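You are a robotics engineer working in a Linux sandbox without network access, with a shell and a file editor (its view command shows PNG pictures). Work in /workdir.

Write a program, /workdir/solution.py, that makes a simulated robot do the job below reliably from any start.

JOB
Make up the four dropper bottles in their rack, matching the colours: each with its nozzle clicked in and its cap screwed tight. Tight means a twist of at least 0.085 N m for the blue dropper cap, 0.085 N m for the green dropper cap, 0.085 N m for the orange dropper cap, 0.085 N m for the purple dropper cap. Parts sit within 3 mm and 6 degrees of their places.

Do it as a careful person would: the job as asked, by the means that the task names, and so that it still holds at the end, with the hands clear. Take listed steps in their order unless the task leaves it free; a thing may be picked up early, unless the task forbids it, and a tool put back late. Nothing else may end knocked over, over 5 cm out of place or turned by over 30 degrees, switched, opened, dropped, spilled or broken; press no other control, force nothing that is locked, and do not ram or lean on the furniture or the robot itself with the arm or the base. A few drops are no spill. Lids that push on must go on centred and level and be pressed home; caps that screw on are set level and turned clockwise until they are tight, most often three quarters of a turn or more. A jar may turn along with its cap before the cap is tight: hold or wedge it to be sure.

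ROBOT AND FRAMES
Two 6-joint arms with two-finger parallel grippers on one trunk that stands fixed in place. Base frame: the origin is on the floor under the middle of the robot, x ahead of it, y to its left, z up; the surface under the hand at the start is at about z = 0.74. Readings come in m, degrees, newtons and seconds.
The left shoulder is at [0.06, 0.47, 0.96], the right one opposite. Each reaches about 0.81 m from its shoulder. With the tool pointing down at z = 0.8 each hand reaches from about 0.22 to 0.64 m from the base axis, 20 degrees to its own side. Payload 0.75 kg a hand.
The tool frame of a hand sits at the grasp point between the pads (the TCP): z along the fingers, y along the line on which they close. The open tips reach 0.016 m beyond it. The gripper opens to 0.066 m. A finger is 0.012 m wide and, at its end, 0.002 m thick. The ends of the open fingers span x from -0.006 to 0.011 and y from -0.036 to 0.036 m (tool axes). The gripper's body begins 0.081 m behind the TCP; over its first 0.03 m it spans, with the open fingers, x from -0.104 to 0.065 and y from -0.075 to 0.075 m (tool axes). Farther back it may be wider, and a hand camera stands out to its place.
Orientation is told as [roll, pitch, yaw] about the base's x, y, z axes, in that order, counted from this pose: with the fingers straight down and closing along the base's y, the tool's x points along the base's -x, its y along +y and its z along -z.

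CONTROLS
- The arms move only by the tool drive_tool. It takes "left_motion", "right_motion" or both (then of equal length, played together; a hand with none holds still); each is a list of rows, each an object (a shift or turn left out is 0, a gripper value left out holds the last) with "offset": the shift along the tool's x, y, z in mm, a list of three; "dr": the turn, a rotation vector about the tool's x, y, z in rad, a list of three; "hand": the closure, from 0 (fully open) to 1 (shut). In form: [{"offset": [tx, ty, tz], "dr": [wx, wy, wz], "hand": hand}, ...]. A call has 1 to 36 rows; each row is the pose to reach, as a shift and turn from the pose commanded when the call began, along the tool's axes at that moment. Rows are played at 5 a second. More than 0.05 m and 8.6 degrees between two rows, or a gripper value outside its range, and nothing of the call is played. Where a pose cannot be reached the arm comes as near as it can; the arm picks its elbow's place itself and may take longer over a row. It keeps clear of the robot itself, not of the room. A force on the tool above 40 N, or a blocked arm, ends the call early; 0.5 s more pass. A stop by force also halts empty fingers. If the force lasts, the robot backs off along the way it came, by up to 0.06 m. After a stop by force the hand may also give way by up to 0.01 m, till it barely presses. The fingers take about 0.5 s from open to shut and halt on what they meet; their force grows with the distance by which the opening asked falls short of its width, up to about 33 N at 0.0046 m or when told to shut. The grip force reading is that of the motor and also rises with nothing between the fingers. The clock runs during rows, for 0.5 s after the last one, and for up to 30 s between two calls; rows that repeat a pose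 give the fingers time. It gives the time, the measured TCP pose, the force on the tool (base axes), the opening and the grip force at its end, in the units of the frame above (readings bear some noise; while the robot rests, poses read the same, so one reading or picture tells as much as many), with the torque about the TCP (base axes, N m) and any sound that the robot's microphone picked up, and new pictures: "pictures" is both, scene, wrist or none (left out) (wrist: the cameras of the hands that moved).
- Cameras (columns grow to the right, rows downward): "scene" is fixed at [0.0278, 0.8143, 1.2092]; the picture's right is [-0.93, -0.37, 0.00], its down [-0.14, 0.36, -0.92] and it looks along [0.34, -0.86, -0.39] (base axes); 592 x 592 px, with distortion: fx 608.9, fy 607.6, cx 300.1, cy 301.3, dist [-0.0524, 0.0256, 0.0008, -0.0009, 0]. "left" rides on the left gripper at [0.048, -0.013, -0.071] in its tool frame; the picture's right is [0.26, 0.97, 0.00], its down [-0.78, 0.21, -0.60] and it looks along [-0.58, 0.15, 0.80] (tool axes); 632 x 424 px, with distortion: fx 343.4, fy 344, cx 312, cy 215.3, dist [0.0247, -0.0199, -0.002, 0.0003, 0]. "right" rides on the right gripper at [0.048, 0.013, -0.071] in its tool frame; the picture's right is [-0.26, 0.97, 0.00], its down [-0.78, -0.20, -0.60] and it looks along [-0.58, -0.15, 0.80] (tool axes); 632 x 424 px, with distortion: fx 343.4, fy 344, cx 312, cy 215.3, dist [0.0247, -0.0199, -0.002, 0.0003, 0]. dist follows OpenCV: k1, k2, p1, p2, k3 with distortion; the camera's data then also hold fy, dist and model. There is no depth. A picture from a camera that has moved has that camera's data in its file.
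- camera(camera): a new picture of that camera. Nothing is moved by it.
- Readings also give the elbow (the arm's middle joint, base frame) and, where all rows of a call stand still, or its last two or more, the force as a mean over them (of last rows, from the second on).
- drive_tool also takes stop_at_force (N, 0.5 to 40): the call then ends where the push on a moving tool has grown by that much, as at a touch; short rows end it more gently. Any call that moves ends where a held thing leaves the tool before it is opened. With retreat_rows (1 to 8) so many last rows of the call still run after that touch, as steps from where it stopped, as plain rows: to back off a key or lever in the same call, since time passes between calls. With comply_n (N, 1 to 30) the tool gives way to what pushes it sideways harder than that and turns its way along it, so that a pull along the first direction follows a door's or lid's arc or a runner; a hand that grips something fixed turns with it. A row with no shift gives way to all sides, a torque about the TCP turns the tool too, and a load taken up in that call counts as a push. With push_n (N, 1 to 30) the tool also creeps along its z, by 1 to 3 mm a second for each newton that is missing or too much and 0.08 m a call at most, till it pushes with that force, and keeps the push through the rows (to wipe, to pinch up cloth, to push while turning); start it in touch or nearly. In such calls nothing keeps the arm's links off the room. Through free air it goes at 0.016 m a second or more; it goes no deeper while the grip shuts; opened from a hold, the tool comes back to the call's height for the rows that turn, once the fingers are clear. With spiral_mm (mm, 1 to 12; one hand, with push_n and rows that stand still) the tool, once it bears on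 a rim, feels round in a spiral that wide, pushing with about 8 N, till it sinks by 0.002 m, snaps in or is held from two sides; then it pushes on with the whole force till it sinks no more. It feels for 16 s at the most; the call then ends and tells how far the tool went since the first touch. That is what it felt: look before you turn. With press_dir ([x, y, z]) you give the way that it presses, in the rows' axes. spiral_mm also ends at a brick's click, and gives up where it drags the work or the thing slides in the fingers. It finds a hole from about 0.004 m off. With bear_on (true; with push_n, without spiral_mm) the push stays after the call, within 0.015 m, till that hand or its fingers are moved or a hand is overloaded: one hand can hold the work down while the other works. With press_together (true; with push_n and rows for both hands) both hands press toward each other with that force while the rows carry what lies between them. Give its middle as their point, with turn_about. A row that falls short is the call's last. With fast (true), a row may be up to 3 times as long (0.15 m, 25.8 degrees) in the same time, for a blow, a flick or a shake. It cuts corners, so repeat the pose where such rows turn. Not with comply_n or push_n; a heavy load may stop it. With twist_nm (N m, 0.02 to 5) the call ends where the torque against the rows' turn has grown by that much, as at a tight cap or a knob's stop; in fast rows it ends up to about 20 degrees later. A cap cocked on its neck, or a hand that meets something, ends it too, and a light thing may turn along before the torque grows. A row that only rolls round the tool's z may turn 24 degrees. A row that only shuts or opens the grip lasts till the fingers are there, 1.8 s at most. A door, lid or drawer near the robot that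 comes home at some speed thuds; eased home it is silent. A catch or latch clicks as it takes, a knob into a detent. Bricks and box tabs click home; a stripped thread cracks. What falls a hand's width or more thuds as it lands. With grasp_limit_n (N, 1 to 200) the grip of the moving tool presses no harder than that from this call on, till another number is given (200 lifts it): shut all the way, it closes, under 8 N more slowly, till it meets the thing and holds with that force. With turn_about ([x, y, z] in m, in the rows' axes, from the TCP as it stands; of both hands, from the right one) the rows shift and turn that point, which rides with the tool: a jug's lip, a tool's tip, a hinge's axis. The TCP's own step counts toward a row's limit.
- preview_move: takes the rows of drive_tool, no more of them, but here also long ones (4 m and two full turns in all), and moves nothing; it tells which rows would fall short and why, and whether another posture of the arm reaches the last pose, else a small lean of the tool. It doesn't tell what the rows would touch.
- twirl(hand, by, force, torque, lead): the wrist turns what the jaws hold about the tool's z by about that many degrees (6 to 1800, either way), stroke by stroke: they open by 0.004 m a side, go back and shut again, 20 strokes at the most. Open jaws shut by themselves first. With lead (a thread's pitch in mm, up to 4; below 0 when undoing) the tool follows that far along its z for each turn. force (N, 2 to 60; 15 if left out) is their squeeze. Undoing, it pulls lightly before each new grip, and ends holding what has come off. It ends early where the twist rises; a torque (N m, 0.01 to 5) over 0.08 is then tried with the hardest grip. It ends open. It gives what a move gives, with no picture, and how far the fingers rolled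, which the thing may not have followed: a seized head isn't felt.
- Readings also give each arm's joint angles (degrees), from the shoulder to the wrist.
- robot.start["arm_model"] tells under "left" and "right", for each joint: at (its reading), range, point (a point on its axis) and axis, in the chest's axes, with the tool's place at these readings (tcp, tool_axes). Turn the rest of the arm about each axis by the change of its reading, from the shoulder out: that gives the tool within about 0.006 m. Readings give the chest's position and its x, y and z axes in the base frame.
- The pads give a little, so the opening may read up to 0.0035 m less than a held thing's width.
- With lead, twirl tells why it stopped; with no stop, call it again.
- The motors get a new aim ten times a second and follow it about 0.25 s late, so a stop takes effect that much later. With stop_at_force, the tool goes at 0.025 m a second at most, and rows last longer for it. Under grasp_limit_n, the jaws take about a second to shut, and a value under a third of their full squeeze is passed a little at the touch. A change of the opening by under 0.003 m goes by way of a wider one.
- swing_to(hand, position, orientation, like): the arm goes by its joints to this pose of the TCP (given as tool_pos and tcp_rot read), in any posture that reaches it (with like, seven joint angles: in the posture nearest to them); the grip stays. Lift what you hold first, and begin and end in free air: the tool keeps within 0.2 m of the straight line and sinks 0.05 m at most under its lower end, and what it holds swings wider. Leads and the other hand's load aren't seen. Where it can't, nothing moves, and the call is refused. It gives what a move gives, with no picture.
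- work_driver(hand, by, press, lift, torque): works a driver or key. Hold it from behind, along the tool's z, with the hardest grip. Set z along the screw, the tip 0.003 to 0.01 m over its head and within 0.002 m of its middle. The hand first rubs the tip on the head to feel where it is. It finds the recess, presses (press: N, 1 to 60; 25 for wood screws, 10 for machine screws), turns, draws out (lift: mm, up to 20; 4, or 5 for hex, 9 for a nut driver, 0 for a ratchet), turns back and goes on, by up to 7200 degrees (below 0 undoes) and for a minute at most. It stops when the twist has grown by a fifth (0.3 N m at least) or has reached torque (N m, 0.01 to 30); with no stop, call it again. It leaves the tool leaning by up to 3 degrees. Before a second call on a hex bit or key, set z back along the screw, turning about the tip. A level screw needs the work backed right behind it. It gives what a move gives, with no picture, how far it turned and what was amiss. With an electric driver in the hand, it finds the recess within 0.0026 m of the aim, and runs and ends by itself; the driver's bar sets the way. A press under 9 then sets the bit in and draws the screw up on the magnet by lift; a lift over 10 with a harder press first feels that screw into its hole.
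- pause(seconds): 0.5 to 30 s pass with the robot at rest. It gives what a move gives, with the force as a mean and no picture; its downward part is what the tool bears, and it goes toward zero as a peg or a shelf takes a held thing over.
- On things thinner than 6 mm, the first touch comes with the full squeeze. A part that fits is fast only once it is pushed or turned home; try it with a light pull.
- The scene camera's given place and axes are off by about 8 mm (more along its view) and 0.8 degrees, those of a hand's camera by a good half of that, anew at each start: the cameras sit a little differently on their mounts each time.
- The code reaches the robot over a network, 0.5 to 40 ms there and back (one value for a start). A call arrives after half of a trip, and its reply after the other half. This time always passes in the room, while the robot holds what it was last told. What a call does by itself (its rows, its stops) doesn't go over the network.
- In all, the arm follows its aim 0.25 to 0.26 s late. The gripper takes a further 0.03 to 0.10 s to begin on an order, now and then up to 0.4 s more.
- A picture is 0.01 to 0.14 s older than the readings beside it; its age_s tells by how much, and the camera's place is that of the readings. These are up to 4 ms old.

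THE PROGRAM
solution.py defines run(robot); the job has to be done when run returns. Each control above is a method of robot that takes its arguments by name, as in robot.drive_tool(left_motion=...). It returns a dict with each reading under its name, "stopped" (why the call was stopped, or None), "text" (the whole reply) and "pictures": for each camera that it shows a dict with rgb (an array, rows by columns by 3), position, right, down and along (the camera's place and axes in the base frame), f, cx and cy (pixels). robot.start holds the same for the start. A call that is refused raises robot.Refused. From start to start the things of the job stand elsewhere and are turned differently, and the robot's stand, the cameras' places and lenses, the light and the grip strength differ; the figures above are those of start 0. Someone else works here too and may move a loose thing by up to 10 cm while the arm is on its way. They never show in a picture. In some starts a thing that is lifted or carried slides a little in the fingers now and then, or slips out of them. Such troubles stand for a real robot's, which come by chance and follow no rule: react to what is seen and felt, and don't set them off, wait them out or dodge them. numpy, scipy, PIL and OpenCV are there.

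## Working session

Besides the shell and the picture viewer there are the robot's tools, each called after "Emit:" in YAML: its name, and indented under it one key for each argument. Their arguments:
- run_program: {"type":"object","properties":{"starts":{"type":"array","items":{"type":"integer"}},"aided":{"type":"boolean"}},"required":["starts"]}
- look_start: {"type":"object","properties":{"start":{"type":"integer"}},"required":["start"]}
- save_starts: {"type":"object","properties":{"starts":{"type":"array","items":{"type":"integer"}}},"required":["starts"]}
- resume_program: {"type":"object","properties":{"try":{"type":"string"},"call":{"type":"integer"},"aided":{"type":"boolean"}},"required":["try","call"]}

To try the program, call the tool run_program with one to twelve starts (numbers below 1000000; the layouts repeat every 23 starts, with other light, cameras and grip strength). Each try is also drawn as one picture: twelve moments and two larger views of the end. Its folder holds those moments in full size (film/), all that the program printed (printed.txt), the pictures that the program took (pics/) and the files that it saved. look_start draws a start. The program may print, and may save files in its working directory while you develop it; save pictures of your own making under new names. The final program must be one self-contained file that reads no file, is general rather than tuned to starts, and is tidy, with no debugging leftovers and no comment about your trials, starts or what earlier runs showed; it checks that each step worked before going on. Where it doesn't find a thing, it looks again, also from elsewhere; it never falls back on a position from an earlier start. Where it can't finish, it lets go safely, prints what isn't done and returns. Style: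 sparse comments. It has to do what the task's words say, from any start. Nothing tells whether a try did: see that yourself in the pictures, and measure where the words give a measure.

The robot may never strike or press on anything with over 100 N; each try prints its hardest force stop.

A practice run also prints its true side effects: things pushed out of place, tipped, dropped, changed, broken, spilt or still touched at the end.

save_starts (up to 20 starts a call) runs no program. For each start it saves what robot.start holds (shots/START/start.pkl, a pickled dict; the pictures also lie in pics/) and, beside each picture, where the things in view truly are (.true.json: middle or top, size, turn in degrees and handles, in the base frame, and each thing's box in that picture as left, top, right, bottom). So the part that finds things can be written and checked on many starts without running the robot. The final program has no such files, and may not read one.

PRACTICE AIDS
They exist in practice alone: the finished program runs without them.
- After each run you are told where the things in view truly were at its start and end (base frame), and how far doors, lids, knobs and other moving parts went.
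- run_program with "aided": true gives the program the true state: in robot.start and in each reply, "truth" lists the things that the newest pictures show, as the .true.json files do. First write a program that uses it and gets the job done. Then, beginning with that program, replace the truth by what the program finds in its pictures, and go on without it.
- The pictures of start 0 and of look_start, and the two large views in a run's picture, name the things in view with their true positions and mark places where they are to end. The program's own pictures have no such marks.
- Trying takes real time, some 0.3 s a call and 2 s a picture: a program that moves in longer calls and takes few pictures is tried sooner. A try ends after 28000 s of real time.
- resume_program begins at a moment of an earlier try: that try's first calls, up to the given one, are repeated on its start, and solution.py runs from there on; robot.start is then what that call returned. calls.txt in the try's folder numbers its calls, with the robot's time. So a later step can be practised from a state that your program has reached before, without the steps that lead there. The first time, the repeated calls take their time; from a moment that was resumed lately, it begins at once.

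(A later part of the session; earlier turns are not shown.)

```bash
cd /workdir; cat src/a_kin.py src/b_arm.py src/c_hand.py
```

```text
import collections
import contextlib
import functools
import itertools

import cv2
import numpy as np
from scipy.linalg import block_diag
from scipy.ndimage import map_coordinates
from scipy.optimize import least_squares
from scipy.spatial.transform import Rotation

DEG = np.pi / 180
UP = np.array([0., 0., 1.])
TOOL_DOWN = np.diag([-1., 1., -1.])
FLANGE = np.array([[0., 0., 1.], [0., 1., 0.], [-1., 0., 0.]])
CRANK, UPPER, FORE, HAND = 0.05955, 0.3, 0.3, 0.1997
LOW, HIGH = np.array([-120, -60, 40, -125, -100, -168]) * DEG, np.array([120, 66, 160, 125, 121, 168]) * DEG


def unit(v):
    v = np.asarray(v, float)
    return v / (np.linalg.norm(v) + 1e-12)


def norm(v):
    return float(np.linalg.norm(v))


def rot(v):
    return cv2.Rodrigues(np.asarray(v, float))[0]


def rotvec(R):
    return Rotation.from_matrix(R).as_rotvec()


def rx(a):
    c, s = np.cos(a), np.sin(a)
    return np.array([[1, 0, 0], [0, c, -s], [0, s, c]])


def ry(a):
    c, s = np.cos(a), np.sin(a)
    return np.array([[c, 0, s], [0, 1, 0], [-s, 0, c]])


def rz(a):
    c, s = np.cos(a), np.sin(a)
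    return np.array([[c, -s, 0], [s, c, 0], [0, 0, 1]])


def heading(a):
    return np.array([np.cos(a), np.sin(a), 0.])


def wrap(a):
    return (a + np.pi) % (2 * np.pi) - np.pi


def bearing(v):
    return float(np.arctan2(v[1], v[0]))


def tool(azimuth, tilt=0., spin=0.):
    """Tool axes for fingers that point along an azimuth, tilted up from straight down."""
    return rz(azimuth) @ ry(-tilt) @ rz(spin) @ TOOL_DOWN


def frame(axis):
    """Axes whose z is the given one."""
    return rz(bearing(axis)) @ ry(np.arccos(np.clip(axis[2], -1, 1))) @ rz(-bearing(axis))


def circle(n):
    t = np.arange(n) * 2 * np.pi / n
    return np.c_[np.cos(t), np.sin(t), 0 * t]


class Fault(Exception):
    """A step did not work."""


class Refusal(Fault):
    """The robot would not make a move."""


class Blocked(Fault):
    """Something keeps a hand from where it should be."""


def chain(q):
    """Elbow, wrist, TCP and tool axes, from the shoulder."""
    waist = rz(q[0])
    fore = waist @ ry(q[1] + q[2] - np.pi / 2)
    elbow = waist @ ry(q[1]) @ [CRANK, 0, UPPER]
    wrist = elbow + fore[:, 0] * FORE
    R = fore @ rx(q[3]) @ ry(q[4]) @ rx(q[5]) @ FLANGE
    return elbow, wrist, wrist + R[:, 2] * HAND, R


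def unchain(p, R):
    """Joint angles (elbow up, wrist not flipped) for a TCP pose from the shoulder, or None."""
    w = p - R[:, 2] * HAND
    r, d, upper = np.hypot(w[0], w[1]), norm(w), np.hypot(CRANK, UPPER)
    c = (d * d - upper ** 2 - FORE ** 2) / (2 * upper * FORE)
    if abs(c) >= 1:
        return None
    bend, crank = np.arccos(c), np.arctan2(CRANK, UPPER)
    q0 = np.arctan2(w[1], w[0])
    q1 = np.arctan2(r, w[2]) - np.arctan2(FORE * np.sin(bend), upper + FORE * c) - crank
    q2 = bend + crank
    W = (rz(q0) @ ry(q1 + q2 - np.pi / 2)).T @ R @ FLANGE.T
    return np.array([q0, q1, q2, np.arctan2(W[1, 0], -W[2, 0]), np.arccos(np.clip(W[0, 0], -1, 1)),
                     np.arctan2(W[0, 1], W[0, 2])])


def flip(q):
    return np.array([q[0], q[1], q[2], wrap(q[3] + np.pi), -q[4], wrap(q[5] + np.pi)])



# For each joint: sag and friction, each as a fixed angle and an angle per metre of lever.
LAG = np.array([[0, 0, .08, 0], [.19, 2.68, .06, 1.62], [-.22, .75, .31, .63], [.04, 5.07, .22, 1.57], [-.02, 2.03, .2, 2.46],
                [0, 0, .19, 0]]) * DEG
STIFFNESS = np.array([43., 265., 250., 25., 80., 25.])
LIGHT = np.array([1, 0, 0, 1, 1, 1])


def lag(q, way):
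    """How far the motors' aims must lie beyond joints that travel in these directions."""
    heights = np.array([0.6 * c[1][2] + 0.4 * c[2][2] for c in map(chain, q + 1e-5 * np.eye(7, 6))])
    lever = (heights[:6] - heights[6]) / 1e-5
    return LAG[:, 0] + LAG[:, 1] * lever + way * (LAG[:, 2] + LAG[:, 3] * abs(lever))


class Arm:
    """One arm: calibrated kinematics, and motion that allows for sag and joint friction."""

    def __init__(self, job, name):
        self.job, self.name = job, name
        start = job.robot.start
        model, chest = start['arm_model'][name], np.array(start['chest position'])
        self.side = 1 if name == 'left' else -1
        self.signs = np.array([-self.side, 1, 1, -self.side, 1, -self.side])
        self.shoulder = chest + model['point'][1]
        pic, axes = start['pictures'][name], np.array(model['tool_axes'])
        self.mount_p = axes @ (pic['position'] - chest - model['tcp'])
        self.mount_R = rot(rotvec(axes @ np.c_[pic['right'], pic['down'], pic['along']]))
        self.set_errors(np.zeros(17))
        self.rest = np.array([self.side * 15, -25, 110, 0, 92, 0]) * DEG
        self.read(start)
        self.way, self.trim, self.push = np.zeros((3, 6))
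        self.target, self.aim, self.synced = self.q, self.q, False
        self.closure, self.held, self.handle, self.casts = 0., None, None, []

    def set_errors(self, e):
        """Joint zeros, shift and tilt of the arm's foot, shift and turn of the camera."""
        self.errors, self.zero = e, e[:6]
        self.foot_p, self.foot_R = self.shoulder + e[6:9], rot([e[9], e[10], 0])
        self.cam_p, self.cam_R = self.mount_p + e[11:14], self.mount_R @ rot(e[14:17])

    def joints_at(self, p, R, joints):
        """Joint angles finer than their readings."""
        q = unchain(p - self.shoulder, R)
        q = flip(q) if q is not None and joints[4] < 0 else q
        return q if q is not None and abs(q - joints).max() < DEG else joints

    def read(self, reply):
        n = self.name
        R = Rotation.from_euler('xyz', reply[n + '_tcp_rot'], degrees=True).as_matrix() @ TOOL_DOWN
        joints = np.array(reply[n + '_joint angles'])[[0, 1, 3, 4, 5, 6]] * self.signs * DEG
        self.q = self.joints_at(reply[n + '_tool_pos'], R, joints)
        self.width, self.squeeze = reply[n + '_grip_width'], reply[n + '_finger_force']
        self.force, self.torque = np.array(reply[n + '_contact_force']), np.array(reply[n + '_wrist_torque'])

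    def links(self, q):
        elbow, wrist, p, R = chain(q + self.zero)
        F = self.foot_R
        return self.foot_p + F @ elbow, self.foot_p + F @ wrist, self.foot_p + F @ p, F @ R

    def pose(self, q=None):
        return self.links(self.q if q is None else q)[2:]

    def camera(self, q):
        p, R = self.pose(q)
        return p + R @ self.cam_p, R @ self.cam_R

    def facing(self, p):
        return bearing(p - self.shoulder)

    def solve(self, p, R, near=None, slack=0.):
        """Joint readings for a true pose, clear of limits and singular postures, or None."""
        q = unchain(self.foot_R.T @ (p - self.foot_p), self.foot_R.T @ R)
        if q is None:
            return None
        flipped = abs(q[3]) > np.pi / 2 if near is None else near[4] < 0
        q = (flip(q) if flipped else q) - self.zero
        return q if np.all(q > LOW - slack) and np.all(q < HIGH + slack) and abs(q[4]) > 14 * DEG - slack else None

    def jacobian(self, q):
        p, R = self.pose(q)
        moved = [self.pose(q + 1e-5 * d) for d in np.eye(6)]
        return np.array([np.r_[a - p, rotvec(B @ R.T)] for a, B in moved]).T / 1e-5

    def through(self, poses):
        """Joint path from the present target through poses that lie close together."""
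        path = [self.solve(p, R, self.target, 4 * DEG) for p, R in poses]
        if any(q is None for q in path):
            raise Fault('out of reach of the %s arm' % self.name)
        return path

    def line(self, p, R):
        p0, R0 = self.pose(self.target)
        turn = rotvec(R0.T @ R)
        n = int(max(1, np.ceil(norm(p - p0) / 0.012), np.ceil(norm(turn) / (5 * DEG))))
        return self.through((p0 + (p - p0) * k / n, R0 @ rot(turn * k / n)) for k in range(1, n + 1))

    def swing(self, q):
        """Go by the joints. This also sets the commanded pose afresh; rows count from it."""
        self.way = np.where(abs(q - self.q) > 0.5 * DEG, np.sign(q - self.q), 0)
        self.target, self.aim = q, q + lag(q, self.way)
        self.trim, self.push = np.zeros((2, 6))
        _, _, p, R = chain(self.aim)
        self.synced = False
        reply = self.job.call('swing_to', hand=self.name, position=(p + self.shoulder).tolist(),
                              orientation=Rotation.from_matrix(R @ TOOL_DOWN).as_euler('xyz', degrees=True).tolist(),
                              like=np.insert(self.aim * self.signs / DEG, 2, 0.).tolist())
        if reply['stopped']:
            raise Fault('the %s arm stopped: %s' % (self.name, reply['stopped']))
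        self.synced = True

    def glide(self, q, splits=2):
        """Swing, in shorter legs or as rows if the robot refuses."""
        try:
            self.swing(q)
        except Refusal:
            if not splits:
                return self.follow(np.linspace(self.q, q, 4)[1:])
            self.glide((self.q + q) / 2, splits - 1)
            self.glide(q, splits - 1)

    def send(self, aims, **options):
        """Play motor aims as rows."""
        rows, todo = [self.aim], list(aims) + [aims[-1]]
        while todo:
            (_, _, a, A), (_, _, b, B) = chain(rows[-1]), chain(todo[0])
            if norm(b - a) > 0.04 or norm(rotvec(A.T @ B)) > 8 * DEG:
                todo.insert(0, (rows[-1] + todo[0]) / 2)
            else:
                rows.append(todo.pop(0))
        for first in range(1, len(rows), 36):
            _, _, p0, R0 = chain(self.aim)
            motion = [{'offset': (R0.T @ (p - p0) * 1000).tolist(), 'dr': rotvec(R0.T @ R).tolist(), 'hand': self.closure}
                      for _, _, p, R in map(chain, rows[first:first + 36])]
            reply = self.job.call('drive_tool', **{self.name + '_motion': motion}, **options)
            self.aim = rows[first:first + 36][-1]
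            if reply['stopped'] or 'out of reach' in reply['text']:
                self.target, self.synced = self.q, False
                raise Fault('the %s arm stopped: %s' % (self.name, reply['stopped'] or 'out of reach'))

    def follow(self, path):
        if not self.synced:
            self.swing(self.q)
        aims = []
        for q in path:
            way = np.where(abs(q - self.target) > 0.03 * DEG, np.sign(q - self.target), self.way)
            self.target, self.way, self.trim = q, way, self.trim * (way == self.way)
            aims.append(q + lag(q, way) + self.trim)
        self.push = np.zeros(6)
        self.send(aims)

    def move(self, p, R):
        self.follow(self.line(p, R))

    def press(self, force, poses=()):
        """Bear down from the shoulder, staying or going through poses. Joints at rest are left amid their friction, where they stick."""
        if poses:
            z = self.pose()[0][2]
            level, *path = self.through((np.r_[p[:2], z], R) for p, R in [self.pose(self.target)] + poses)
        else:
            level, *path = [np.r_[self.target[0], self.q[1], self.target[2:]]] * 2
        miss = (level - self.q) * [1, 1, 1, 1, 1, 0]
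        self.trim = np.clip(self.trim * self.push.any() + 0.7 * miss * (abs(miss) > 0.05 * DEG), -1.5 * DEG, 1.5 * DEG)
        aims = []
        for before, q in zip([level] + path, path):
            self.way = np.where(abs(q - before) > 0.04 * DEG, np.sign(q - before), [0, 1, 0, 0, 0, 0])
            self.target, self.push = q, -force * self.jacobian(q)[2] / STIFFNESS
            aims.append(q + lag(q, self.way) + self.trim + self.push)
        self.send(aims)

    def plunge(self, drop, force=3.5):
        """Go down by the shoulder until something bears the tool. Returns whether it did within the drop."""
        top = self.pose()[0][2]
        for _ in range(12):
            before = self.pose()[0][2]
            self.press(force)
            if top - self.pose()[0][2] > drop or before - self.pose()[0][2] < 0.0004:
                break
        return top - self.pose()[0][2] <= drop

    def relax(self):
        """Stop pressing and stay."""
        self.target, self.way, self.trim = self.q, np.zeros(6), np.zeros(6)
        self.follow([self.q])

    def shift(self, by):
        p, R = self.pose(self.target)
        self.move(p + by, R)

    def settle(self, p, R, point, across=0.0005, up=0.0012, tries=8):
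        """Move to a pose, and correct it until a point of the tool is in its place. The elbow is too coarse for the last of that."""
        self.move(p, R)
        goal = self.target
        for k in range(tries + 1):
            a, A = self.pose()
            miss = p + R @ point - a - A @ point
            coarse, high = k < 2 and (norm(miss[:2]) > 0.003 or norm(rotvec(R @ A.T)) > 1.2 * DEG), abs(miss[2]) > up
            if k == tries or self.force[2] > 15 or not coarse and not high and norm(miss[:2]) < across:
                break
            if coarse:
                step = goal - self.q
                step[abs(step) < np.array([.06, .08, .12, .2, .2, .4]) * DEG] = 0
            else:
                J, n = self.jacobian(self.q), 2 + high
                J, ease = (J[:3] + np.cross(J[3:].T, A @ point).T)[:n], np.diag([.1, high, 0, 1, 1, 0])
                step = ease @ J.T @ np.linalg.solve(J @ ease @ J.T + 1e-4 * np.eye(n), miss[:n])
                step[abs(step) < np.array([.02, 0, 0, .04, .04, 0]) * DEG] = 0
            way = np.where(step == 0, self.way * LIGHT, np.sign(step))
            aim = np.where(way == self.way, self.aim + step, self.q + step + lag(self.q, way))
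            self.way = way
            self.send([aim])
        self.target, self.trim = self.q, np.clip(self.aim - self.q - lag(self.q, self.way), -0.7 * DEG, 0.7 * DEG)
        if norm(miss) > 0.006:
            raise Blocked('the %s hand is held up' % self.name)

    def sink(self, drop):
        """Go straight down. Returns whether something stopped the tool."""
        p, R = self.pose(self.target)
        for depth in np.linspace(0, drop, int(drop / 0.003) + 2)[1:]:
            self.move(p - UP * depth, R)
            if depth - (p[2] - self.pose()[0][2]) > 0.004:
                self.relax()
                return True
        return False

    def grip(self, width, force=200):
        """Open to a width, or shut (width 0) with a limited force."""
        if not self.synced:
            self.swing(self.q)
        self.closure = float(np.clip(1 - width / 0.066, 0, 1))
        self.way, self.trim = self.way * LIGHT, self.trim * LIGHT
        self.send([np.where(LIGHT, self.aim, self.q + lag(self.q, 0))] * (1 if width else 3), grasp_limit_n=force)


def block(x0, x1, half_y, z0, z1, *more):
    return [(-1, 0, 0, -x0), (1, 0, 0, x1), (0, 1, 0, half_y), (0, 0, -1, -z0), (0, 0, 1, z1), *more]


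class Hand:
    """The hand as convex pieces in tool axes, mirrored in y; each plane is (normal, offset)."""

    def __init__(self, width):
        h = width / 2
        finger = block(-.027, .027, h + .036, -.07, .016, (0, -1, 0, -h), (0, 1, .4, h + .0084),
                       (1, 0, .3, .0108), (-1, 0, .3, .0108))
        pieces = [finger, block(-.033, .028, .076, -.1, -.066), block(.028, .064, .027, -.092, -.066),
                  block(-.042, .022, .026, -.137, -.09), block(-.114, -.03, .024, -.136, -.094, (.4, 0, 1, -.1356)),
                  block(-.025, .025, .025, -.23, -.137)]
        self.starts = np.cumsum([0] + [len(p) for p in pieces[:-1]])
        planes = np.array(sum(pieces, []), float)
        self.planes = planes / np.linalg.norm(planes[:, :3], axis=1)[:, None]
        skin = [np.linspace([x, -h, .016], [x, h, .016], 9) for x in (-.005, .005)]  # What the tips sweep as they shut.
        for planes in np.split(self.planes, self.starts[1:]):
            trios = planes[np.array(list(itertools.combinations(range(len(planes)), 3)))]
            trios = trios[abs(np.linalg.det(trios[:, :, :3])) > 1e-6]
            v = np.linalg.solve(trios[:, :, :3], trios[:, :, 3:])[:, :, 0]
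            v = v[(v @ planes[:, :3].T - planes[:, 3]).max(1) < 1e-6]
            v = np.vstack([v, v * [1, -1, 1]])
            on = abs(abs(v * [0, 1, 0]) @ planes[:, :3].T + (v * [1, 0, 1]) @ planes[:, :3].T - planes[:, 3]) < 1e-6
            for i, j in itertools.combinations(range(len(v)), 2):
                across = v[i, 1] * v[j, 1] < 0
                if (on[i] & on[j]).sum() >= 2 and (not across or len(planes) < 9 and abs(v[i] - v[j])[[0, 2]].max() < 1e-6):
                    skin.append(np.linspace(v[i], v[j], int(norm(v[i] - v[j]) / 0.012) + 2))
        self.skin = np.unique(np.vstack(skin).round(4), axis=0)

    def distance(self, p, R, points):
        local = (points - p) @ R
        local[:, 1] = abs(local[:, 1])
        return np.maximum.reduceat(local @ self.planes[:, :3].T - self.planes[:, 3], self.starts, axis=1).min(1)

    def hides(self, eye, points, margin, held=None):
        """Whether a finger or a held part lies between the camera and each point, all in tool axes."""
        rays = points - eye
        length = np.linalg.norm(rays, axis=1)[:, None]
        along = eye + (rays / length)[:, None] * np.minimum(np.arange(0.02, 0.125, 0.003), length)[:, :, None]
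        along[:, :, 1] = abs(along[:, :, 1]) - 0.001 - 0.08 * np.maximum(0, 0.014 - along[:, :, 2])
        planes = self.planes[:self.starts[1]]
        gaps = (along @ planes[:, :3].T - planes[:, 3]).max(2).min(1)
        if held and held.arm:
            balls = held.balls(-eye, np.eye(3))
            gaps = np.minimum(gaps, (np.linalg.norm(np.cross((rays / length)[:, None], balls[:, :3]), axis=2) - balls[:, 3]).min(1))
        return gaps < margin


@functools.lru_cache(None)
def hand_of(millimetres):
    return Hand(millimetres / 1000)


def hand(width):
    return hand_of(int(round(width * 1000)))
```

```bash
cd /workdir; cat src/d_view.py src/e_rack.py src/f_part.py
```

```text
TABLE = 0.74
HUES = {'blue': 221, 'green': 126, 'orange': 23, 'purple': 267}
CELL, CORNER, GRID = 0.002, np.array([0.14, -0.76]), (360, 790)


def cell_of(p):
    """Row and column in maps of the table."""
    index = np.rint((np.asarray(p)[..., :2] - CORNER) / CELL).astype(int)
    return np.clip(index[..., 0], 0, GRID[0] - 1), np.clip(index[..., 1], 0, GRID[1] - 1)


def disc(radius):
    n = 2 * int(round(radius / CELL)) + 1
    return cv2.getStructuringElement(cv2.MORPH_ELLIPSE, (n, n))


def sample(image, uv):
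    return map_coordinates(image, [uv[..., 1], uv[..., 0]], output=np.float32, order=1, mode='nearest')


class View:
    """A picture from a hand camera, free of distortion and colour cast."""

    def __init__(self, arm, pic):
        self.arm, self.width, self.held = arm, arm.width, arm.held
        R = rot(rotvec(np.c_[pic['right'], pic['down'], pic['along']])) @ arm.mount_R.T
        self.q = arm.joints_at(pic['position'] - R @ arm.mount_p, R, arm.q)
        self.K = np.array([[pic['f'], 0, pic['cx']], [0, pic['fy'], pic['cy']], [0, 0, 1]])
        rgb = cv2.undistort(np.asarray(pic['rgb'], np.float32), self.K, np.asarray(pic['dist'], float))
        some = rgb[::4, ::4].reshape(-1, 3)
        pale = some[(some.max(1) > 90) & (some.max(1) < 245) & (some.min(1) > 0.7 * some.max(1))]
        if len(pale) > 500:
            arm.casts.append(np.median(pale / pale.mean(1)[:, None], axis=0))
        cast = np.median(arm.casts, axis=0) if arm.casts else np.ones(3)
        r, g, b = cv2.split(np.minimum(rgb / cast, 255 / cast.max()).astype(np.float32))
        self.grey, self.red, self.green = (r + g + b) / 3, r - (g + b) / 2, (g - b) * 0.866
        self.tints = {}
        self.place()

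    def place(self):
        self.eye, self.axes = self.arm.camera(self.q)
        self.tcp, self.tool = self.arm.pose(self.q)

    def tint(self, colour):
        """How much of a colour each pixel has, and the mask of that colour."""
        if colour not in self.tints:
            c, s = float(np.cos(HUES[colour] * DEG)), float(np.sin(HUES[colour] * DEG))
            along, across = c * self.red + s * self.green, c * self.green - s * self.red
            purity = cv2.GaussianBlur(along - 0.2 * self.grey, (0, 0), .7) - 1.5 * abs(cv2.GaussianBlur(across, (0, 0), .7))
            self.tints[colour] = along, (purity > 2.5).astype(np.uint8)
        return self.tints[colour]

    def project(self, points):
        local = (points - self.eye) @ self.axes
        return local[..., :2] / np.maximum(local[..., 2:], 1e-3) * self.K[[0, 1], [0, 1]] + self.K[:2, 2]

    def rays(self, uv):
        """In camera axes."""
        return np.c_[(uv - self.K[:2, 2]) / self.K[[0, 1], [0, 1]], np.ones(len(uv))]

    def onto(self, rays, z):
        way = rays @ self.axes.T
        return self.eye + way * ((z - self.eye[2]) / np.minimum(way[:, 2], -1e-6))[:, None]

    def sees(self, points, margin=0.002, part=None):
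        """Whether points (of a part) are in the picture, and not behind the fingers or what else they hold."""
        uv = self.project(points)
        inside = np.all((uv > 5) & (uv < np.array(self.grey.shape[::-1]) - 6), axis=1)
        held = None if self.held is part else self.held
        return inside & ~hand(self.width).hides(self.arm.cam_p, (points - self.tcp) @ self.tool, margin, held)

    def unhidden(self):
        """Mask of the pixels that the fingers leave free."""
        v, u = np.mgrid[3:self.grey.shape[0]:8, 3:self.grey.shape[1]:8]
        free = self.sees(self.eye + self.rays(np.c_[u.ravel(), v.ravel()]) @ self.axes.T * 0.3, 0.004).reshape(u.shape)
        return cv2.resize(free.astype(np.uint8), self.grey.shape[::-1], interpolation=cv2.INTER_NEAREST)

    def from_above(self, image, z):
        """The image as a map of the plane at this height."""
        H = self.K @ self.axes.T @ np.c_[[0, CELL, 0], [CELL, 0, 0], np.r_[CORNER, z] - self.eye]
        flat = cv2.warpPerspective(image.astype(np.float32), H, GRID[::-1], flags=cv2.INTER_LINEAR | cv2.WARP_INVERSE_MAP)
        return flat * (H[2, 0] * np.arange(GRID[1]) + H[2, 1] * np.arange(GRID[0])[:, None] + H[2, 2] > 0)

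    def edges(self, colour, uv, outward, reach):
        """Offsets along the normals to where a colour (or, for None, darkness) ends; nan where it does not."""
        steps = np.arange(-reach - 2.5, reach + 2.51, 0.5)
        line = uv[:, None] + outward[:, None] * steps[:, None]
        grey, inner, outer = sample(self.grey, line), np.s_[:, 1:-9], np.s_[:, 9:-1]
        fall = grey[:, 2:] - grey[:, :-2]
        if colour:
            tint, mask = [sample(image, line) for image in self.tint(colour)]
            rich, fall = tint / (grey + 10), np.hypot(0.7 * fall, np.maximum(0, tint[:, :-2] - tint[:, 2:]))
            valid = (np.maximum(mask[:, :-10], mask[inner]) > 0.3) & (rich[outer] < 0.5 * rich[inner])
        else:
            valid = grey[inner] < 0.85 * grey[outer]
        middle = fall[:, 4:-4]
        valid &= (middle >= fall[:, 3:-5]) & (middle >= fall[:, 5:-3])
        best = np.argmax(valid * middle / (1 + (steps[5:-5] / reach) ** 2), axis=1)
        rows = np.arange(len(uv))
        near = np.clip(fall[rows[:, None], best[:, None] + np.arange(9)], 0, None) ** 2
        offset = steps[5:-5][best] + near @ (np.arange(-4, 5) * 0.5) / (near.sum(1) + 1e-9)
        return np.where(valid[rows, best], offset, np.nan)


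def normals(view, points, tangents, outward):
    """Image points of a curve and their normals toward the outward side."""
    uv = view.project(points)
    n = (view.project(points + 1e-4 * tangents) - uv) @ [[0, 1], [-1, 0]]
    n *= np.sign((n * (view.project(points + 1e-4 * outward) - uv)).sum(1))[:, None]
    return uv, n / (np.linalg.norm(n, axis=1)[:, None] + 1e-12)


RACK_SIZE, RACK_TOP, WELL_FLOOR = np.array([0.236, 0.064]), TABLE + 0.022, TABLE + 0.006
RING, WELLS = 0.0214, dict(zip(HUES, 0.058 * np.arange(-1.5, 2)))


def well(rack, colour, z=RACK_TOP):
    """The rack's pose is (x, y, yaw)."""
    return np.r_[rack[:2], z] + heading(rack[2]) * WELLS[colour]


def spot_rack(view):
    """The best row of coloured rings in a view: score, rack pose and ring centres."""
    r = np.hypot(*np.mgrid[-14:15, -14:15]) * CELL
    band, rim = (r > RING - 0.004) & (r < RING), (r > RING + 0.003) & (r < RING + 0.0066)
    kernel = band / band.sum() - rim / rim.sum()
    peaks = {}
    for colour in HUES:
        fit = cv2.filter2D(view.from_above(view.tint(colour)[1], RACK_TOP), -1, kernel)
        cells = np.argwhere((fit > 0.25) & (fit == cv2.dilate(fit, disc(0.012))))
        peaks[colour] = sorted(((fit[tuple(c)], np.r_[CORNER + c * CELL, RACK_TOP]) for c in cells), key=lambda p: -p[0])[:8]
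    best = 0, None, {}
    for first, second in itertools.combinations(HUES, 2):
        for (_, a), (_, b) in itertools.product(peaks[first], peaks[second]):
            step = (b - a) / (WELLS[second] - WELLS[first])
            if abs(norm(step) - 1) > 0.15:
                continue
            middle = a - step * WELLS[first]
            rings = {c: next(((s, p) for s, p in peaks[c] if norm(p - middle - step * WELLS[c]) < 0.007), None) for c in HUES}
            score = sum(ring[0] for ring in rings.values() if ring)
            if score > best[0]:
                best = score, np.r_[middle[:2], bearing(step)], {c: ring[1] for c, ring in rings.items() if ring}
    return best


def ring_rays(view, colour, centre):
    """Rays to the outer edge of a ring that lies near the centre."""
    out = circle(32)
    scale = view.K[0, 0] / norm(centre - view.eye)
    shape = np.c_[np.ones(32), out[:, :2], out[:, 0] ** 2 - out[:, 1] ** 2, 2 * out[:, 0] * out[:, 1]]
    seen, radius = view.sees(centre + out * RING), np.full(32, RING)
    for reach in (0.005, 0.0025):
        uv, n = normals(view, centre + out * radius[:, None], np.cross(UP, out), out)
        offset = view.edges(colour, uv, n, np.ceil(max(2, reach * scale)))
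        good = seen & np.isfinite(offset)
        rays = view.rays(uv + n * np.nan_to_num(offset)[:, None])
        found = np.linalg.norm(view.onto(rays, RACK_TOP) - centre, axis=1) - RING
        weight = good * 1.
        for _ in range(6):
            fit = np.linalg.solve(shape.T * weight @ shape + np.diag([.3, .01, .01, .3, .3]), shape.T * weight @ found)
            weight = good / (1 + ((found - shape @ fit) * scale / 0.6) ** 2)
        radius = RING + shape @ fit
    return rays[weight > 0.4] if (weight > 0.4).sum() >= 10 else rays[:0]


def ring_misses(view, rings, rack):
    """In pixels."""
    points = view.onto(np.vstack(list(rings.values())), RACK_TOP)
    centres = np.repeat([well(rack, c) for c in rings], [len(r) for r in rings.values()], axis=0)
    return (np.linalg.norm(points - centres, axis=1) - RING) * view.K[0, 0] / np.linalg.norm(points - view.eye, axis=1)


def sight_rack(views, within):
    """The rack's rough pose and the ring edges of those views that agree on it."""
    spots = [(view, *spot_rack(view)) for view in views]
    spots = [s for s in spots if s[1] > 0.9]
    agree = lambda a, b: norm((a[2] - b[2])[:2]) < within and abs(wrap(a[2][2] - b[2][2])) < 4 * within + 0.03
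    if not spots:
        return None, []
    best = max(spots, key=lambda a: sum(b[1] ** 3 for b in spots if agree(a, b)) + 0.1 * a[1])
    sights = [(s[0], {c: ring_rays(s[0], c, p) for c, p in s[3].items()}) for s in spots if agree(s, best)]
    return best[2], [(view, rings) for view, rings in sights if sum(len(r) > 0 for r in rings.values()) >= 2]


def fit_rack(sights, rack):
    def errors(x):
        return np.concatenate([ring_misses(view, rings, rack + x * 0.01) for view, rings in sights] + [x * [1, 1, 0.5]])

    return rack + least_squares(errors, np.zeros(3), loss='soft_l1', f_scale=0.5).x * 0.01


def finger_outline(view):
    """Image points and normals along the ends of both fingers."""
    t, curves = np.linspace(0, 1, 7)[:, None], []
    for side in (-1, 1):
        corner, back = np.array([-0.0032, side * (view.width / 2 + 0.00095), 0.0176]), np.array([-0.345, side * 0.091, -1])
        curves += [(corner + (0.0013 + 0.0038 * t) * [1, 0, 0], [1, 0, 0], UP), (corner + (0.003 + 0.012 * t) * back, back, [-1, 0, 0])]
    points, along, outward = [np.vstack([np.broadcast_to(c[i], (7, 3)) for c in curves]) @ view.tool.T for i in range(3)]
    return normals(view, view.tcp + points, along, outward)


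def finger_edges(views, reach):
    uv, n = finger_outline(views[0])
    offsets = np.ma.masked_invalid([view.edges(None, uv, n, reach) for view in views])
    return views[0], uv + n * np.ma.median(offsets, axis=0).filled(np.nan)[:, None]


def calibrate(arms, sights, rack):
    """Fit both arms' errors and the rack's pose to the rings and fingertips seen. Returns that pose and each view's miss."""
    spread = np.r_[np.array([1, 1, 1, 2.5, 1.5, 2.5]) * DEG, .004, .004, .006, [.3 * DEG] * 2, [.005] * 3, [.4 * DEG] * 3]

    def ring_errors(x):
        for arm, errors in zip(arms, x[3:].reshape(2, -1)):
            arm.set_errors(errors * spread)
        for view, _ in sights:
            view.place()
        return [ring_misses(view, rings, rack + x[:3] * 0.01) for view, rings in sights]

    def all_errors(x):
        errors = [w * m for w, m in zip(weights, ring_errors(x))] + [x[3:]]
        for view, found in fingers:
            uv, n = finger_outline(view)
            errors.append(6 * np.arcsinh(np.nan_to_num(((found - uv) * n).sum(1)) / 3))
        return np.concatenate(errors)

    x, weights, fingers = np.r_[np.zeros(3), arms[0].errors / spread, arms[1].errors / spread], np.ones(len(sights)), []
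    for reach in (14, 5, 3, 3):
        x = least_squares(all_errors, x, max_nfev=12, xtol=1e-4).x
        rms = np.array([np.sqrt(np.mean(m ** 2)) for m in ring_errors(x)])
        weights = 1 / np.sqrt(1 + (rms / (2 * np.median(rms))) ** 4)
        own = [[view for view, _ in sights if view.arm is arm] for arm in arms]
        fingers = [finger_edges(views, reach) for views in own if len(views) > 3]
    return rack + x[:3] * 0.01, rms


# Convex pieces of each part as (height over its base, radius) in mm.
PROFILES = {'bottle': [[(0, 15), (48, 15), (53, 13.5), (56, 9)], [(56, 7.4), (68, 7.4)]],
            'nozzle': [[(0, 3.8), (2, 4.7), (7, 4.7)], [(7, 7.1), (9, 7.1)], [(9, 5.5), (17, 5.5), (24, 1.8)]],
            'cap': [[(0, 11.1), (18, 11), (34, 8.6), (36, 7.4)]]}
LABEL = 0.026, 0.0458, 0.01505, 0.00566
# Height of a fitted part's middle over that of its bottle.
SEAT = {'bottle': 0., 'nozzle': 0.039, 'cap': 0.041}
SHADING = 0.00008


class Part:
    """A bottle, nozzle or cap. Its pose is its middle and its axis; while held, both are in tool axes."""

    def __init__(self, kind, colour, p=None, top=None):
        self.kind, self.colour, self.name = kind, colour, '%s %s' % (colour, kind)
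        self.p, self.axis, self.arm, self.top = p, UP, None, top
        self.lost, self.placed, self.tight = True, False, False
        self.tries = self.faults = 0
        self.height = PROFILES[kind][-1][-1][0] / 1000
        self.pieces = [np.array(piece) / 1000 - [self.height / 2, 0] for piece in PROFILES[kind]]
        z, r = np.vstack(self.pieces).T
        along = np.linspace(z[0] + r[0] / 2, z[-1] - r[-1] / 2, 6)
        self.beads = np.c_[along, np.maximum(np.interp(along, z, r), 0.007) * 1.05]

    @property
    def capped(self):
        return self.top is not None and self.top.kind == 'cap'

    def take_on(self, top):
        """A nozzle or cap becomes part of this bottle."""
        if top.arm:
            top.arm.held = None
        self.top, top.p, top.arm, top.placed, top.lost = top, None, None, True, False

    def pose(self, p=None, R=None):
        if self.arm is None:
            return self.p, self.axis
        p, R = self.arm.pose() if p is None else (p, R)
        return p + R @ self.p, R @ self.axis

    def balls(self, *tool_pose):
        p, axis = self.pose(*tool_pose)
        beads = np.vstack([self.beads, self.top.beads + [SEAT[self.top.kind], 0]]) if self.top else self.beads
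        return np.c_[p + beads[:, :1] * axis, beads[:, 1]]

    def depth(self, axis):
        """How far it reaches below its middle."""
        z, r = np.vstack(self.pieces).T
        return (r * np.hypot(axis[0], axis[1]) - z * axis[2]).max()

    def silhouette(self, view, p, axis):
        out, hulls, found = circle(24) @ frame(axis).T, [], []
        for piece in self.pieces[-2:] if self.placed else self.pieces:
            points = (p + piece[:, :1, None] * axis + piece[:, 1:, None] * out * 1.006).reshape(-1, 3)
            uv = view.project(points)
            order = cv2.convexHull(uv.astype(np.float32), returnPoints=False)[:, 0]
            corners = np.c_[points, uv][np.r_[order, order[0]]]
            sides = np.diff(corners[:, 3:], axis=0)
            lengths = np.r_[0, np.cumsum(np.linalg.norm(sides, axis=1) + 1e-9)]
            n = sides @ [[0, -1], [1, 0]] / np.diff(lengths)[:, None]
            at = np.linspace(0, lengths[-1], int(np.clip(lengths[-1] / 3, 12, 60)), endpoint=False) + 0.01
            side = np.minimum(np.searchsorted(lengths, at) - 1, len(n) - 1)
            share = ((at - lengths[side]) / np.diff(lengths)[side])[:, None]
            found.append(np.c_[corners[side] * (1 - share) + corners[side + 1] * share, n[side]])
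            hulls.append((n, (n * corners[:-1, 3:]).sum(1)))
        for i, j in itertools.permutations(range(len(found)), 2):
            found[i] = found[i][(found[i][:, 3:5] @ hulls[j][0].T - hulls[j][1]).max(1) > 0.3]
        found = np.vstack(found)
        return [(self.colour, found[:, :3], found[:, 3:5], found[:, 5:])]

    def label(self, view, p, axis):
        """The edges of a bottle's coloured band, and of its mouth."""
        low, high, radius, mouth = LABEL
        out, base, sight = circle(40) @ frame(axis).T, p - axis * self.height / 2, view.eye - p
        front = out[(out @ sight - radius) * (high - low) * view.K[0, 0] > 3.5 * sight @ sight]
        curves = [(self.colour, base + axis * z + front * radius, np.cross(axis, front), way * axis) for z, way in ((low, -1), (high, 1))]
        across = sight - axis * (sight @ axis)
        if norm(across) > 0.45 * norm(sight):
            c = radius / norm(across)
            for side in (-1, 1):
                limb = c * unit(across) + side * np.sqrt(max(0, 1 - c * c)) * np.cross(axis, unit(across))
                curves.append((self.colour, base + np.linspace(low + 0.003, high - 0.003, 8)[:, None] * axis + limb * radius, axis, limb))
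        top = base + axis * self.height
        if not self.top and unit(view.eye - top) @ axis > 0.4:
            curves.append((None, top + out[::2] * mouth, np.cross(axis, out[::2]), out[::2]))
        return [(colour, points, *normals(view, points, along, outward)) for colour, points, along, outward in curves if len(points)]

    def outline(self, view, p, axis):
        if self.kind != 'bottle':
            return self.silhouette(view, p, axis)
        return self.label(view, p, axis) + (self.top.silhouette(view, p + SEAT[self.top.kind] * axis, axis) if self.top else [])

    def measure(self, view, p, axis, reach):
        """For each visible point of the outline: how it moves with pose and girth, and how far off the edge is (pixels)."""
        rows = [np.zeros((0, 8))]
        if (p - view.eye) @ view.axes[:, 2] < 0.045:
            return rows[0]
        for colour, points, uv, n in self.outline(view, p, axis):
            seen = view.sees(points, 0.0004, self)
            if seen.any():
                points, uv, n = points[seen], uv[seen], n[seen]
                scale = view.K[0, 0] / ((points - view.eye) @ view.axes[:, 2:])
                shift = np.c_[n, -(n * view.rays(uv)[:, :2]).sum(1)] * scale @ view.axes.T
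                offset = view.edges(colour, uv, n, np.ceil(max(1.5, reach * scale.mean())))
                rows.append(np.c_[shift, np.cross(points - p, shift), scale, offset])
        return np.vstack(rows)

    def fit(self, views, p, axis, spread, axes=np.eye(3), reach=0.005):
        """Refine a pose, trusted to the spread (shifts and turns, in the given axes). Returns it and the share of edges met.

        A far reach may catch on print or on a neighbour, so a short one is tried too."""
        fits = [self.converge(views, p, axis, spread, axes, [*first, .003, .002, .001, .001]) for first in ([reach, 0.6 * reach], [])]
        return max(fits, key=lambda fit: fit[2] - 0.03 * norm((fit[0] - p) @ axes / spread[:3]))

    def converge(self, views, p, axis, spread, axes, reaches):
        root = block_diag(axes, axes, 1) * np.r_[spread, SHADING]
        x, pose = np.zeros(7), (p, axis)
        for reach in reaches:
            rows = [np.zeros((0, 8))] + [self.measure(view, *pose, reach) for view in views]
            trust = np.concatenate([np.full(len(r), min(1, 25 / (len(r) + 1))) for r in rows])
            rows = np.vstack(rows)
            found = np.isfinite(rows[:, 7])
            if found.sum() < 6:
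                return p, axis, 0.
            A, b, step, x[6] = rows[found, :7] @ root, rows[found, 7], np.zeros(7), 0
            for tolerance in (6, 2, 1, 0.7):
                weight = trust[found] / (1 + ((b - A @ step) / tolerance) ** 2) / 0.4 ** 2
                step = np.linalg.solve(A.T * weight @ A + np.eye(7), A.T * weight @ b - x)
            x += step
            pose = p + (root @ x)[:3], rot((root @ x)[3:6]) @ axis
        return *pose, float((1 / (1 + ((b - A @ step) / 1.2) ** 4)) @ trust[found] / (trust.sum() + 2))
```

```bash
cd /workdir; cat src/g_find.py src/h_world.py
```

```text
TRAY_FLOOR, TRAY_RIM, TRAY_STRIP = TABLE + 0.004, TABLE + 0.012, TABLE + 0.016
LEAFLET_WIDTH, LEAFLET_TOP = 0.42, TABLE + 0.27
CELLS = CORNER + CELL * np.indices(GRID).transpose(1, 2, 0)


def within_box(middle, yaw, size):
    """How far each map cell lies inside a rectangle."""
    return (np.asarray(size) / 2 - abs((CELLS - middle[:2]) @ rz(yaw)[:2, :2])).min(2)


def chart_trays(views):
    """A height map of the table and its dark trays."""
    maps = []
    for view in views:
        free = view.unhidden()
        flat = view.from_above(view.grey / np.percentile(view.grey[free > 0], 70), TRAY_RIM)
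        maps.append(np.where(view.from_above(free, TRAY_RIM) > 0.99, flat, np.inf))
    maps = np.sort(maps, axis=0)
    top = np.minimum(np.take_along_axis(maps, np.isfinite(maps).sum(0)[None] // 2, 0)[0], 2).astype(np.float32)
    ground = np.full(GRID, TABLE)
    dark = cv2.morphologyEx((top < 0.55).astype(np.uint8), cv2.MORPH_OPEN, disc(0.02))
    for outline in cv2.findContours(dark, cv2.RETR_EXTERNAL, cv2.CHAIN_APPROX_NONE)[0]:
        middle, size, angle = cv2.minAreaRect(np.float32(CORNER + CELL * outline[:, 0, ::-1]))
        if 0.15 < min(size) and max(size) < 0.28:
            inside = within_box(middle, angle * DEG, size)
            ground[inside > -0.002] = TRAY_RIM
            ground[inside > 0.008] = TRAY_FLOOR
            creases = 1 - top / cv2.morphologyEx(top, cv2.MORPH_CLOSE, disc(0.008))
            for way in rz(angle * DEG)[:2, :2].T:
                row = np.rint((CELLS - middle) @ way / CELL).astype(int) + 100
                depth = np.bincount(row[inside > 0.016], creases[inside > 0.016].clip(0, 0.4), 200) / (min(size) / CELL)
                edge = 65 + np.argmax(depth[65:135])
                if depth[edge] > 0.15:
                    side = 1 if depth[edge + 5:edge + 19].sum() > depth[edge - 18:edge - 4].sum() else -1
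                    ground[(inside > 0) & (abs(row - edge - 8 * side) <= 9)] = TRAY_STRIP
    return ground


def crossing(a, u, b, v):
    """Where rays from two points pass closest, and how far apart they are there."""
    n = np.cross(u, v)
    s, t = [(np.cross(b - a, w) * n).sum(1) / ((n * n).sum(1) + 1e-12) for w in (v, u)]
    p, q = a + s[:, None] * u, b + t[:, None] * v
    return (p + q) / 2, np.where((s > 0) & (np.linalg.norm(n, axis=1) > 0.15), np.linalg.norm(p - q, axis=1), np.inf)


def chart_leaflet(views):
    """A height map of the leaning leaflet, from its print seen from two places; None if it is not found."""
    sift, matcher, marks, cloud = cv2.SIFT_create(600), cv2.BFMatcher(), [], [np.zeros((0, 3))]
    for view in views:
        points, looks = sift.detectAndCompute(view.grey.clip(0, 255).astype(np.uint8), view.unhidden())
        if len(points) > 20:
            marks.append((view.eye, view.rays(cv2.KeyPoint_convert(points)) @ view.axes.T, looks))
    for (a, u, first), (b, v, second) in itertools.combinations(marks, 2):
        pairs = [(m.queryIdx, m.trainIdx) for m, n in matcher.knnMatch(first, second, k=2) if m.distance < 0.75 * n.distance]
        if pairs:
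            i, j = np.array(pairs).T
            points, apart = crossing(a, u[i], b, v[j])
            cloud.append(points[(apart < 0.003) & (points[:, 2] > RACK_TOP + 0.008) & (points[:, 2] < LEAFLET_TOP) & (points[:, 0] < 1)])
    cloud = np.vstack(cloud)
    if len(cloud) < 30:
        return None
    a, b, c = cloud[np.random.default_rng(0).integers(len(cloud), size=(3, 400))]
    planes = [(n, n @ p) for p, n in zip(a, map(unit, np.cross(b - a, c - a))) if 0.2 < abs(n[2]) < 0.9]
    on = max((cloud[abs(cloud @ n - d) < 0.006] for n, d in planes), key=len, default=[])
    if len(on) < 30:
        return None
    n = np.linalg.svd(on - on.mean(0), full_matrices=False)[2][2]
    across = unit(np.cross(UP, n))
    spots = np.sort(on @ across)
    run = max(np.split(spots, np.flatnonzero(np.diff(spots) > 0.05) + 1), key=len)
    low, high = min(run[1] - 0.02, run[-2] - LEAFLET_WIDTH), max(run[-2] + 0.02, run[1] + LEAFLET_WIDTH)
    ramp = (n @ on.mean(0) - CELLS @ n[:2]) / n[2] + 0.006
    return np.where((CELLS @ across[:2] > low) & (CELLS @ across[:2] < high), np.clip(ramp, TABLE, LEAFLET_TOP), TABLE)


def attitudes(kind, lying):
    """The ways in which a part can rest."""
    if lying:
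        return [rz(yaw) @ ry({'nozzle': 101, 'cap': 92, 'bottle': 90}[kind] * DEG) @ UP for yaw in np.arange(8) * np.pi / 4]
    return [UP] if kind == 'bottle' else [UP, -UP]


def nearest_views(views, p, count):
    seeing = [view for view in views if view.sees(p[None], 0.004)[0]]
    return sorted(seeing, key=lambda view: norm(view.eye - p))[:count]


def fit_resting(part, views, p, axis, rough=False):
    spread, axes = [.008, .008, .0012] + ([.002] * 3 if abs(axis[2]) > 0.9 else [.002, .04, .4]), rz(bearing(axis))
    if rough:
        return part.converge(views, p, axis, spread, axes, (.008, .005, .002))
    return part.fit(views, p, axis, spread, axes, 0.008)


def coloured_spots(views, colour, z, radius):
    """Places at this height that show the colour, within the radius, in most views."""
    spots = [np.zeros((0, 3))]
    for view in views:
        _, _, boxes, middles = cv2.connectedComponentsWithStats(view.tint(colour)[1])
        points = view.onto(view.rays(middles), z)
        away = (points - view.eye) * [1, 1, 0]
        points += away / np.linalg.norm(away, axis=1)[:, None] * (radius - 0.005) * 1.6
        area = boxes[:, 4] * np.linalg.norm(points - view.eye, axis=1) ** 2 / view.K[0, 0] ** 2
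        spots.append(points[(area > 4e-5) & (area < 2e-3) & (abs(points[:, :2] - [0.48, 0]) < [0.32, 0.8]).all(1)])
    spots = np.vstack(spots)
    hits, looks = np.zeros((2, len(spots)))
    for view in views:
        apart = sample(cv2.distanceTransform(1 - view.tint(colour)[1], cv2.DIST_L2, 3), view.project(spots))
        seen = view.sees(spots, 0.006)
        hits += seen / (1 + (apart * np.linalg.norm(spots - view.eye, axis=1) / view.K[0, 0] / radius) ** 2)
        looks += seen
    share, kept = hits / (looks + 0.3), []
    for i in np.argsort(-share):
        if share[i] > 0.45 and all(norm(spots[i] - p) > 0.012 for p in kept):
            kept.append(spots[np.linalg.norm(spots - spots[i], axis=1) < 0.01].mean(0))
            kept.append(spots[i])
    return kept[::2]


def search(views, wanted, ground, taken):
    """Where the views show these loose parts, all of one colour."""
    found, colour = [], wanted[0].colour
    for lying, z, radius in ((False, TABLE + 0.016, 0.005), (False, TABLE + 0.037, 0.012), (True, TABLE + 0.012, 0.006)):
        for spot in coloured_spots(views, colour, z, radius):
            settled = [p for score, _, p, _ in found if score > 0.75]
            floor = ground[cell_of(spot + 0.012 * circle(8))].min()
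            if floor > RACK_TOP or any(norm((spot - p)[:2]) < 0.014 for p in settled + taken):
                continue
            near = nearest_views(views, spot, 6)
            for part in wanted if len(near) >= min(2, len(views)) else []:
                if lying or (part.kind == 'bottle') == (radius > 0.01):
                    tries = [fit_resting(part, near[:4], np.r_[spot[:2], floor + part.depth(axis)], axis, rough=True)
                             for axis in attitudes(part.kind, lying)]
                    p, axis, score = max(tries, key=lambda t: t[2] + 0.04 * t[1][2])
                    if score > 0.3:
                        p, axis, score = fit_resting(part, near, np.r_[p[:2], floor + part.depth(axis)], axis)
                        found.append((score - 0.05 * lying, part, np.r_[p[:2], floor + part.depth(axis)], axis))
        if set(wanted) == {part for score, part, _, _ in found if score > 0.75}:
            break
    best = {}
    for score, part, p, axis in sorted(found, key=lambda f: -f[0]):
        if score > 0.5 and part not in best and all(norm((p - other)[:2]) > 0.014 for other in taken + [p for p, _ in best.values()]):
            best[part] = p, axis
    return best


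# The robot's own deck, as a height map.
DECK = np.where(CELLS[..., 0] < 0.215, 0.825, TABLE)


class World:
    """What is known of the table, and how much room the arms have over it."""

    def __init__(self, arms):
        self.arms, self.rack = arms, None
        self.parts = {(kind, colour): Part(kind, colour) for kind in PROFILES for colour in HUES}
        self.bottles = [self.parts['bottle', colour] for colour in HUES]
        self.ground = self.heights = self.cores = np.where(CELLS[..., 0] < 0.6, TABLE + 0.11, TABLE + 0.28)

    def other(self, arm):
        return self.arms[arm is self.arms[0]]

    def standing(self):
        return [part for part in self.parts.values() if part.p is not None and part.arm is None]

    def set_rack(self, rack):
        self.rack = rack
        self.heights = np.where(within_box(rack, rack[2], RACK_SIZE) > -0.002, RACK_TOP, np.maximum(self.ground, DECK))
        self.cores = cv2.erode(np.float32(self.heights), disc(0.006))

    def home(self, part, colour=None):
        return well(self.rack, colour or part.colour, WELL_FLOOR + 0.034 + SEAT[part.kind])

    def bottle_for(self, part):
        return self.parts['bottle', part.colour]

    def cap_came_off(self, bottle):
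        """The hand that lifted a bottle by its cap holds the cap alone."""
        arm, cap = bottle.arm, bottle.top
        cap.p, cap.axis, cap.arm, cap.placed, arm.held = bottle.p + SEAT['cap'] * bottle.axis, bottle.axis, arm, False, cap
        bottle.p, bottle.axis, bottle.arm, bottle.top, bottle.placed = self.home(bottle), UP, None, self.parts['nozzle', bottle.colour], True

    def full_rack(self):
        return [Part('bottle', b.colour, self.home(b), Part('cap', b.colour)) for b in self.bottles]

    def off_rim(self, p, reach):
        """The direction away from a rim or ledge that lies within this reach to one side of a place; else zero."""
        ahead, behind = [self.heights[cell_of(np.linspace(p, p + way * reach, 10))].max() for way in (1, -1)]
        return np.sign(behind - ahead) * unit(reach)

    def in_sight(self, arm, q, points):
        """Whether the camera of an arm in this posture shows each point, past the fingers and all parts."""
        (p, R), (eye, axes) = arm.pose(q), arm.camera(q)
        rays, balls = points - eye, np.vstack([np.zeros(4)] + [part.balls() for part in self.standing()])
        balls = balls[np.linalg.norm(balls[:, None, :3] - points, axis=2).min(1) > balls[:, 3] + 0.004]
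        along = np.clip((balls[:, :3] - eye) @ rays.T / (rays * rays).sum(1), 0, 1)
        screened = (np.linalg.norm(eye + along[..., None] * rays - balls[:, None, :3], axis=2) < balls[:, 3:]).any(0)
        framed = (abs(rays @ axes[:, :2]) < rays @ axes[:, 2:] * [0.8, 0.55]).all(1)
        return framed & ~screened & ~hand(arm.width).hides(arm.cam_p, (points - p) @ R, 0.002, arm.held)

    def free_spots(self, part):
        """Flat places among the things on the table, with room around them."""
        others = np.array([other.p[:2] for other in self.standing() if other is not part] + [self.rack[:2]])
        known = np.vstack([others, CELLS[(self.heights > TABLE) & (self.heights < RACK_TOP + 0.01)][::20]])
        hull, heights = cv2.convexHull(np.float32(known)), np.float32(self.heights)
        uneven = cv2.dilate(heights, disc(0.03)) - cv2.erode(heights, disc(0.03))
        return [np.r_[p, self.heights[cell_of(p)]] for p in CELLS[60:230:10, 150:610:10].reshape(-1, 2)
                if uneven[cell_of(p)] < 0.001 and heights[cell_of(p)] < TRAY_RIM and cv2.pointPolygonTest(hull, tuple(p), True) > -0.01
                and np.linalg.norm(others - p, axis=1).min() > 0.06]

    def room(self, arm, width=None, things=None, beside=None):
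        """A function from joint angles to the least gap round the arm and, unless the things to avoid are named, its load.

        The map overstates rims and ledges, so grazing one counts as a very small gap."""
        shape, other = hand(arm.width if width is None else width), self.other(arm)
        q, other_width = beside or (other.q, other.width)
        other_elbow, other_wrist, other_p, other_R = other.links(q)
        other_shape = hand(other_width)
        other_skin = other_p + other_shape.skin @ other_R.T
        limb = np.c_[np.r_[np.linspace(other.shoulder, other_elbow, 6), np.linspace(other_elbow, other_wrist, 9)], [0.042] * 15]
        load = arm.held if things is None else None
        things = self.standing() + [other.held] * bool(other.held) if things is None else things
        balls = np.vstack([limb, np.r_[arm.shoulder - 0.03 * UP, 0.09]] + [part.balls() for part in things])
        tips, limb_steps = 0.006 * (shape.skin[:, 2] > 0.01), np.linspace(0, 1, 9)[:, None]

        def gap(q):
            elbow, wrist, p, R = arm.links(q)
            skin = p + shape.skin @ R.T
            own = np.c_[elbow + (wrist - elbow) * limb_steps, [0.042] * 9]
            if load:
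                own = np.vstack([own, load.balls(p, R)])
            low, cells = skin[:, 2] + tips, cell_of(skin)
            gaps = [np.maximum(low - self.heights[cells], np.minimum(low - self.cores[cells], 0.0032)), own[:, 2] - own[:, 3] - self.heights[cell_of(own)],
                    shape.distance(p, R, balls[:, :3]) - balls[:, 3],
                    np.linalg.norm(own[:, None, :3] - balls[:, :3], axis=2) - own[:, 3:] - balls[:, 3]]
            if norm(p - other_p) < 0.5:
                gaps += [shape.distance(p, R, other_skin), other_shape.distance(other_p, other_R, skin),
                         other_shape.distance(other_p, other_R, own[:, :3]) - own[:, 3]]
            return min(g.min() for g in gaps)

        return gap

    def route(self, arm, goal):
        """Stops of a clear way in joint space, raised or drawn back as little as will do."""
        gap = self.room(arm)
        ends = [(arm.pose(q)[0], gap(q)) for q in (arm.q, goal)]

        @functools.lru_cache(None)
        def clear(a, b, wide):
            for q in np.linspace(a, b, int(abs(np.subtract(b, a) * [2, 2, 2, 1, 1, .6]).max() / (4 * DEG)) + 2):
                p = arm.pose(q)[0]
                if gap(q) < min([wide] + [g - 0.002 + 6 * wide * norm(p - end) for end, g in ends]):
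                    return False
            return True

        def exits(q):
            p, R = arm.pose(q)
            lifted = [(lift, np.maximum(q - [0, lift * DEG, 0, 0, 0, 0], np.minimum(LOW, q))) for lift in (0, 7, 15, 27)]
            drawn = [(140 * back, arm.solve(p - back * R[:, 2], R, q, 4 * DEG)) for back in (0.05, 0.1)]
            return lifted + [way for way in drawn if way[1] is not None]

        ways = sorted(itertools.product(exits(arm.q), exits(goal)), key=lambda pair: pair[0][0] + pair[1][0])
        for wide, ((i, a), (j, b)) in itertools.product((0.025, 0.01), ways):
            for middle in ([], [np.r_[a[:3], b[3:]]], [np.r_[b[:3], a[3:]]], [np.r_[a[0], arm.rest[1:]], np.r_[b[0], arm.rest[1:]]]):
                stops = [tuple(q) for q in [arm.q] + [a] * (i > 0) + middle + [b] * (j > 0) + [goal]]
                if (not middle or i + j > 17) and all(clear(*leg, wide) for leg in zip(stops, stops[1:])):
                    return np.array(stops[1:])
        raise Fault('no clear way for the %s arm' % arm.name)
```

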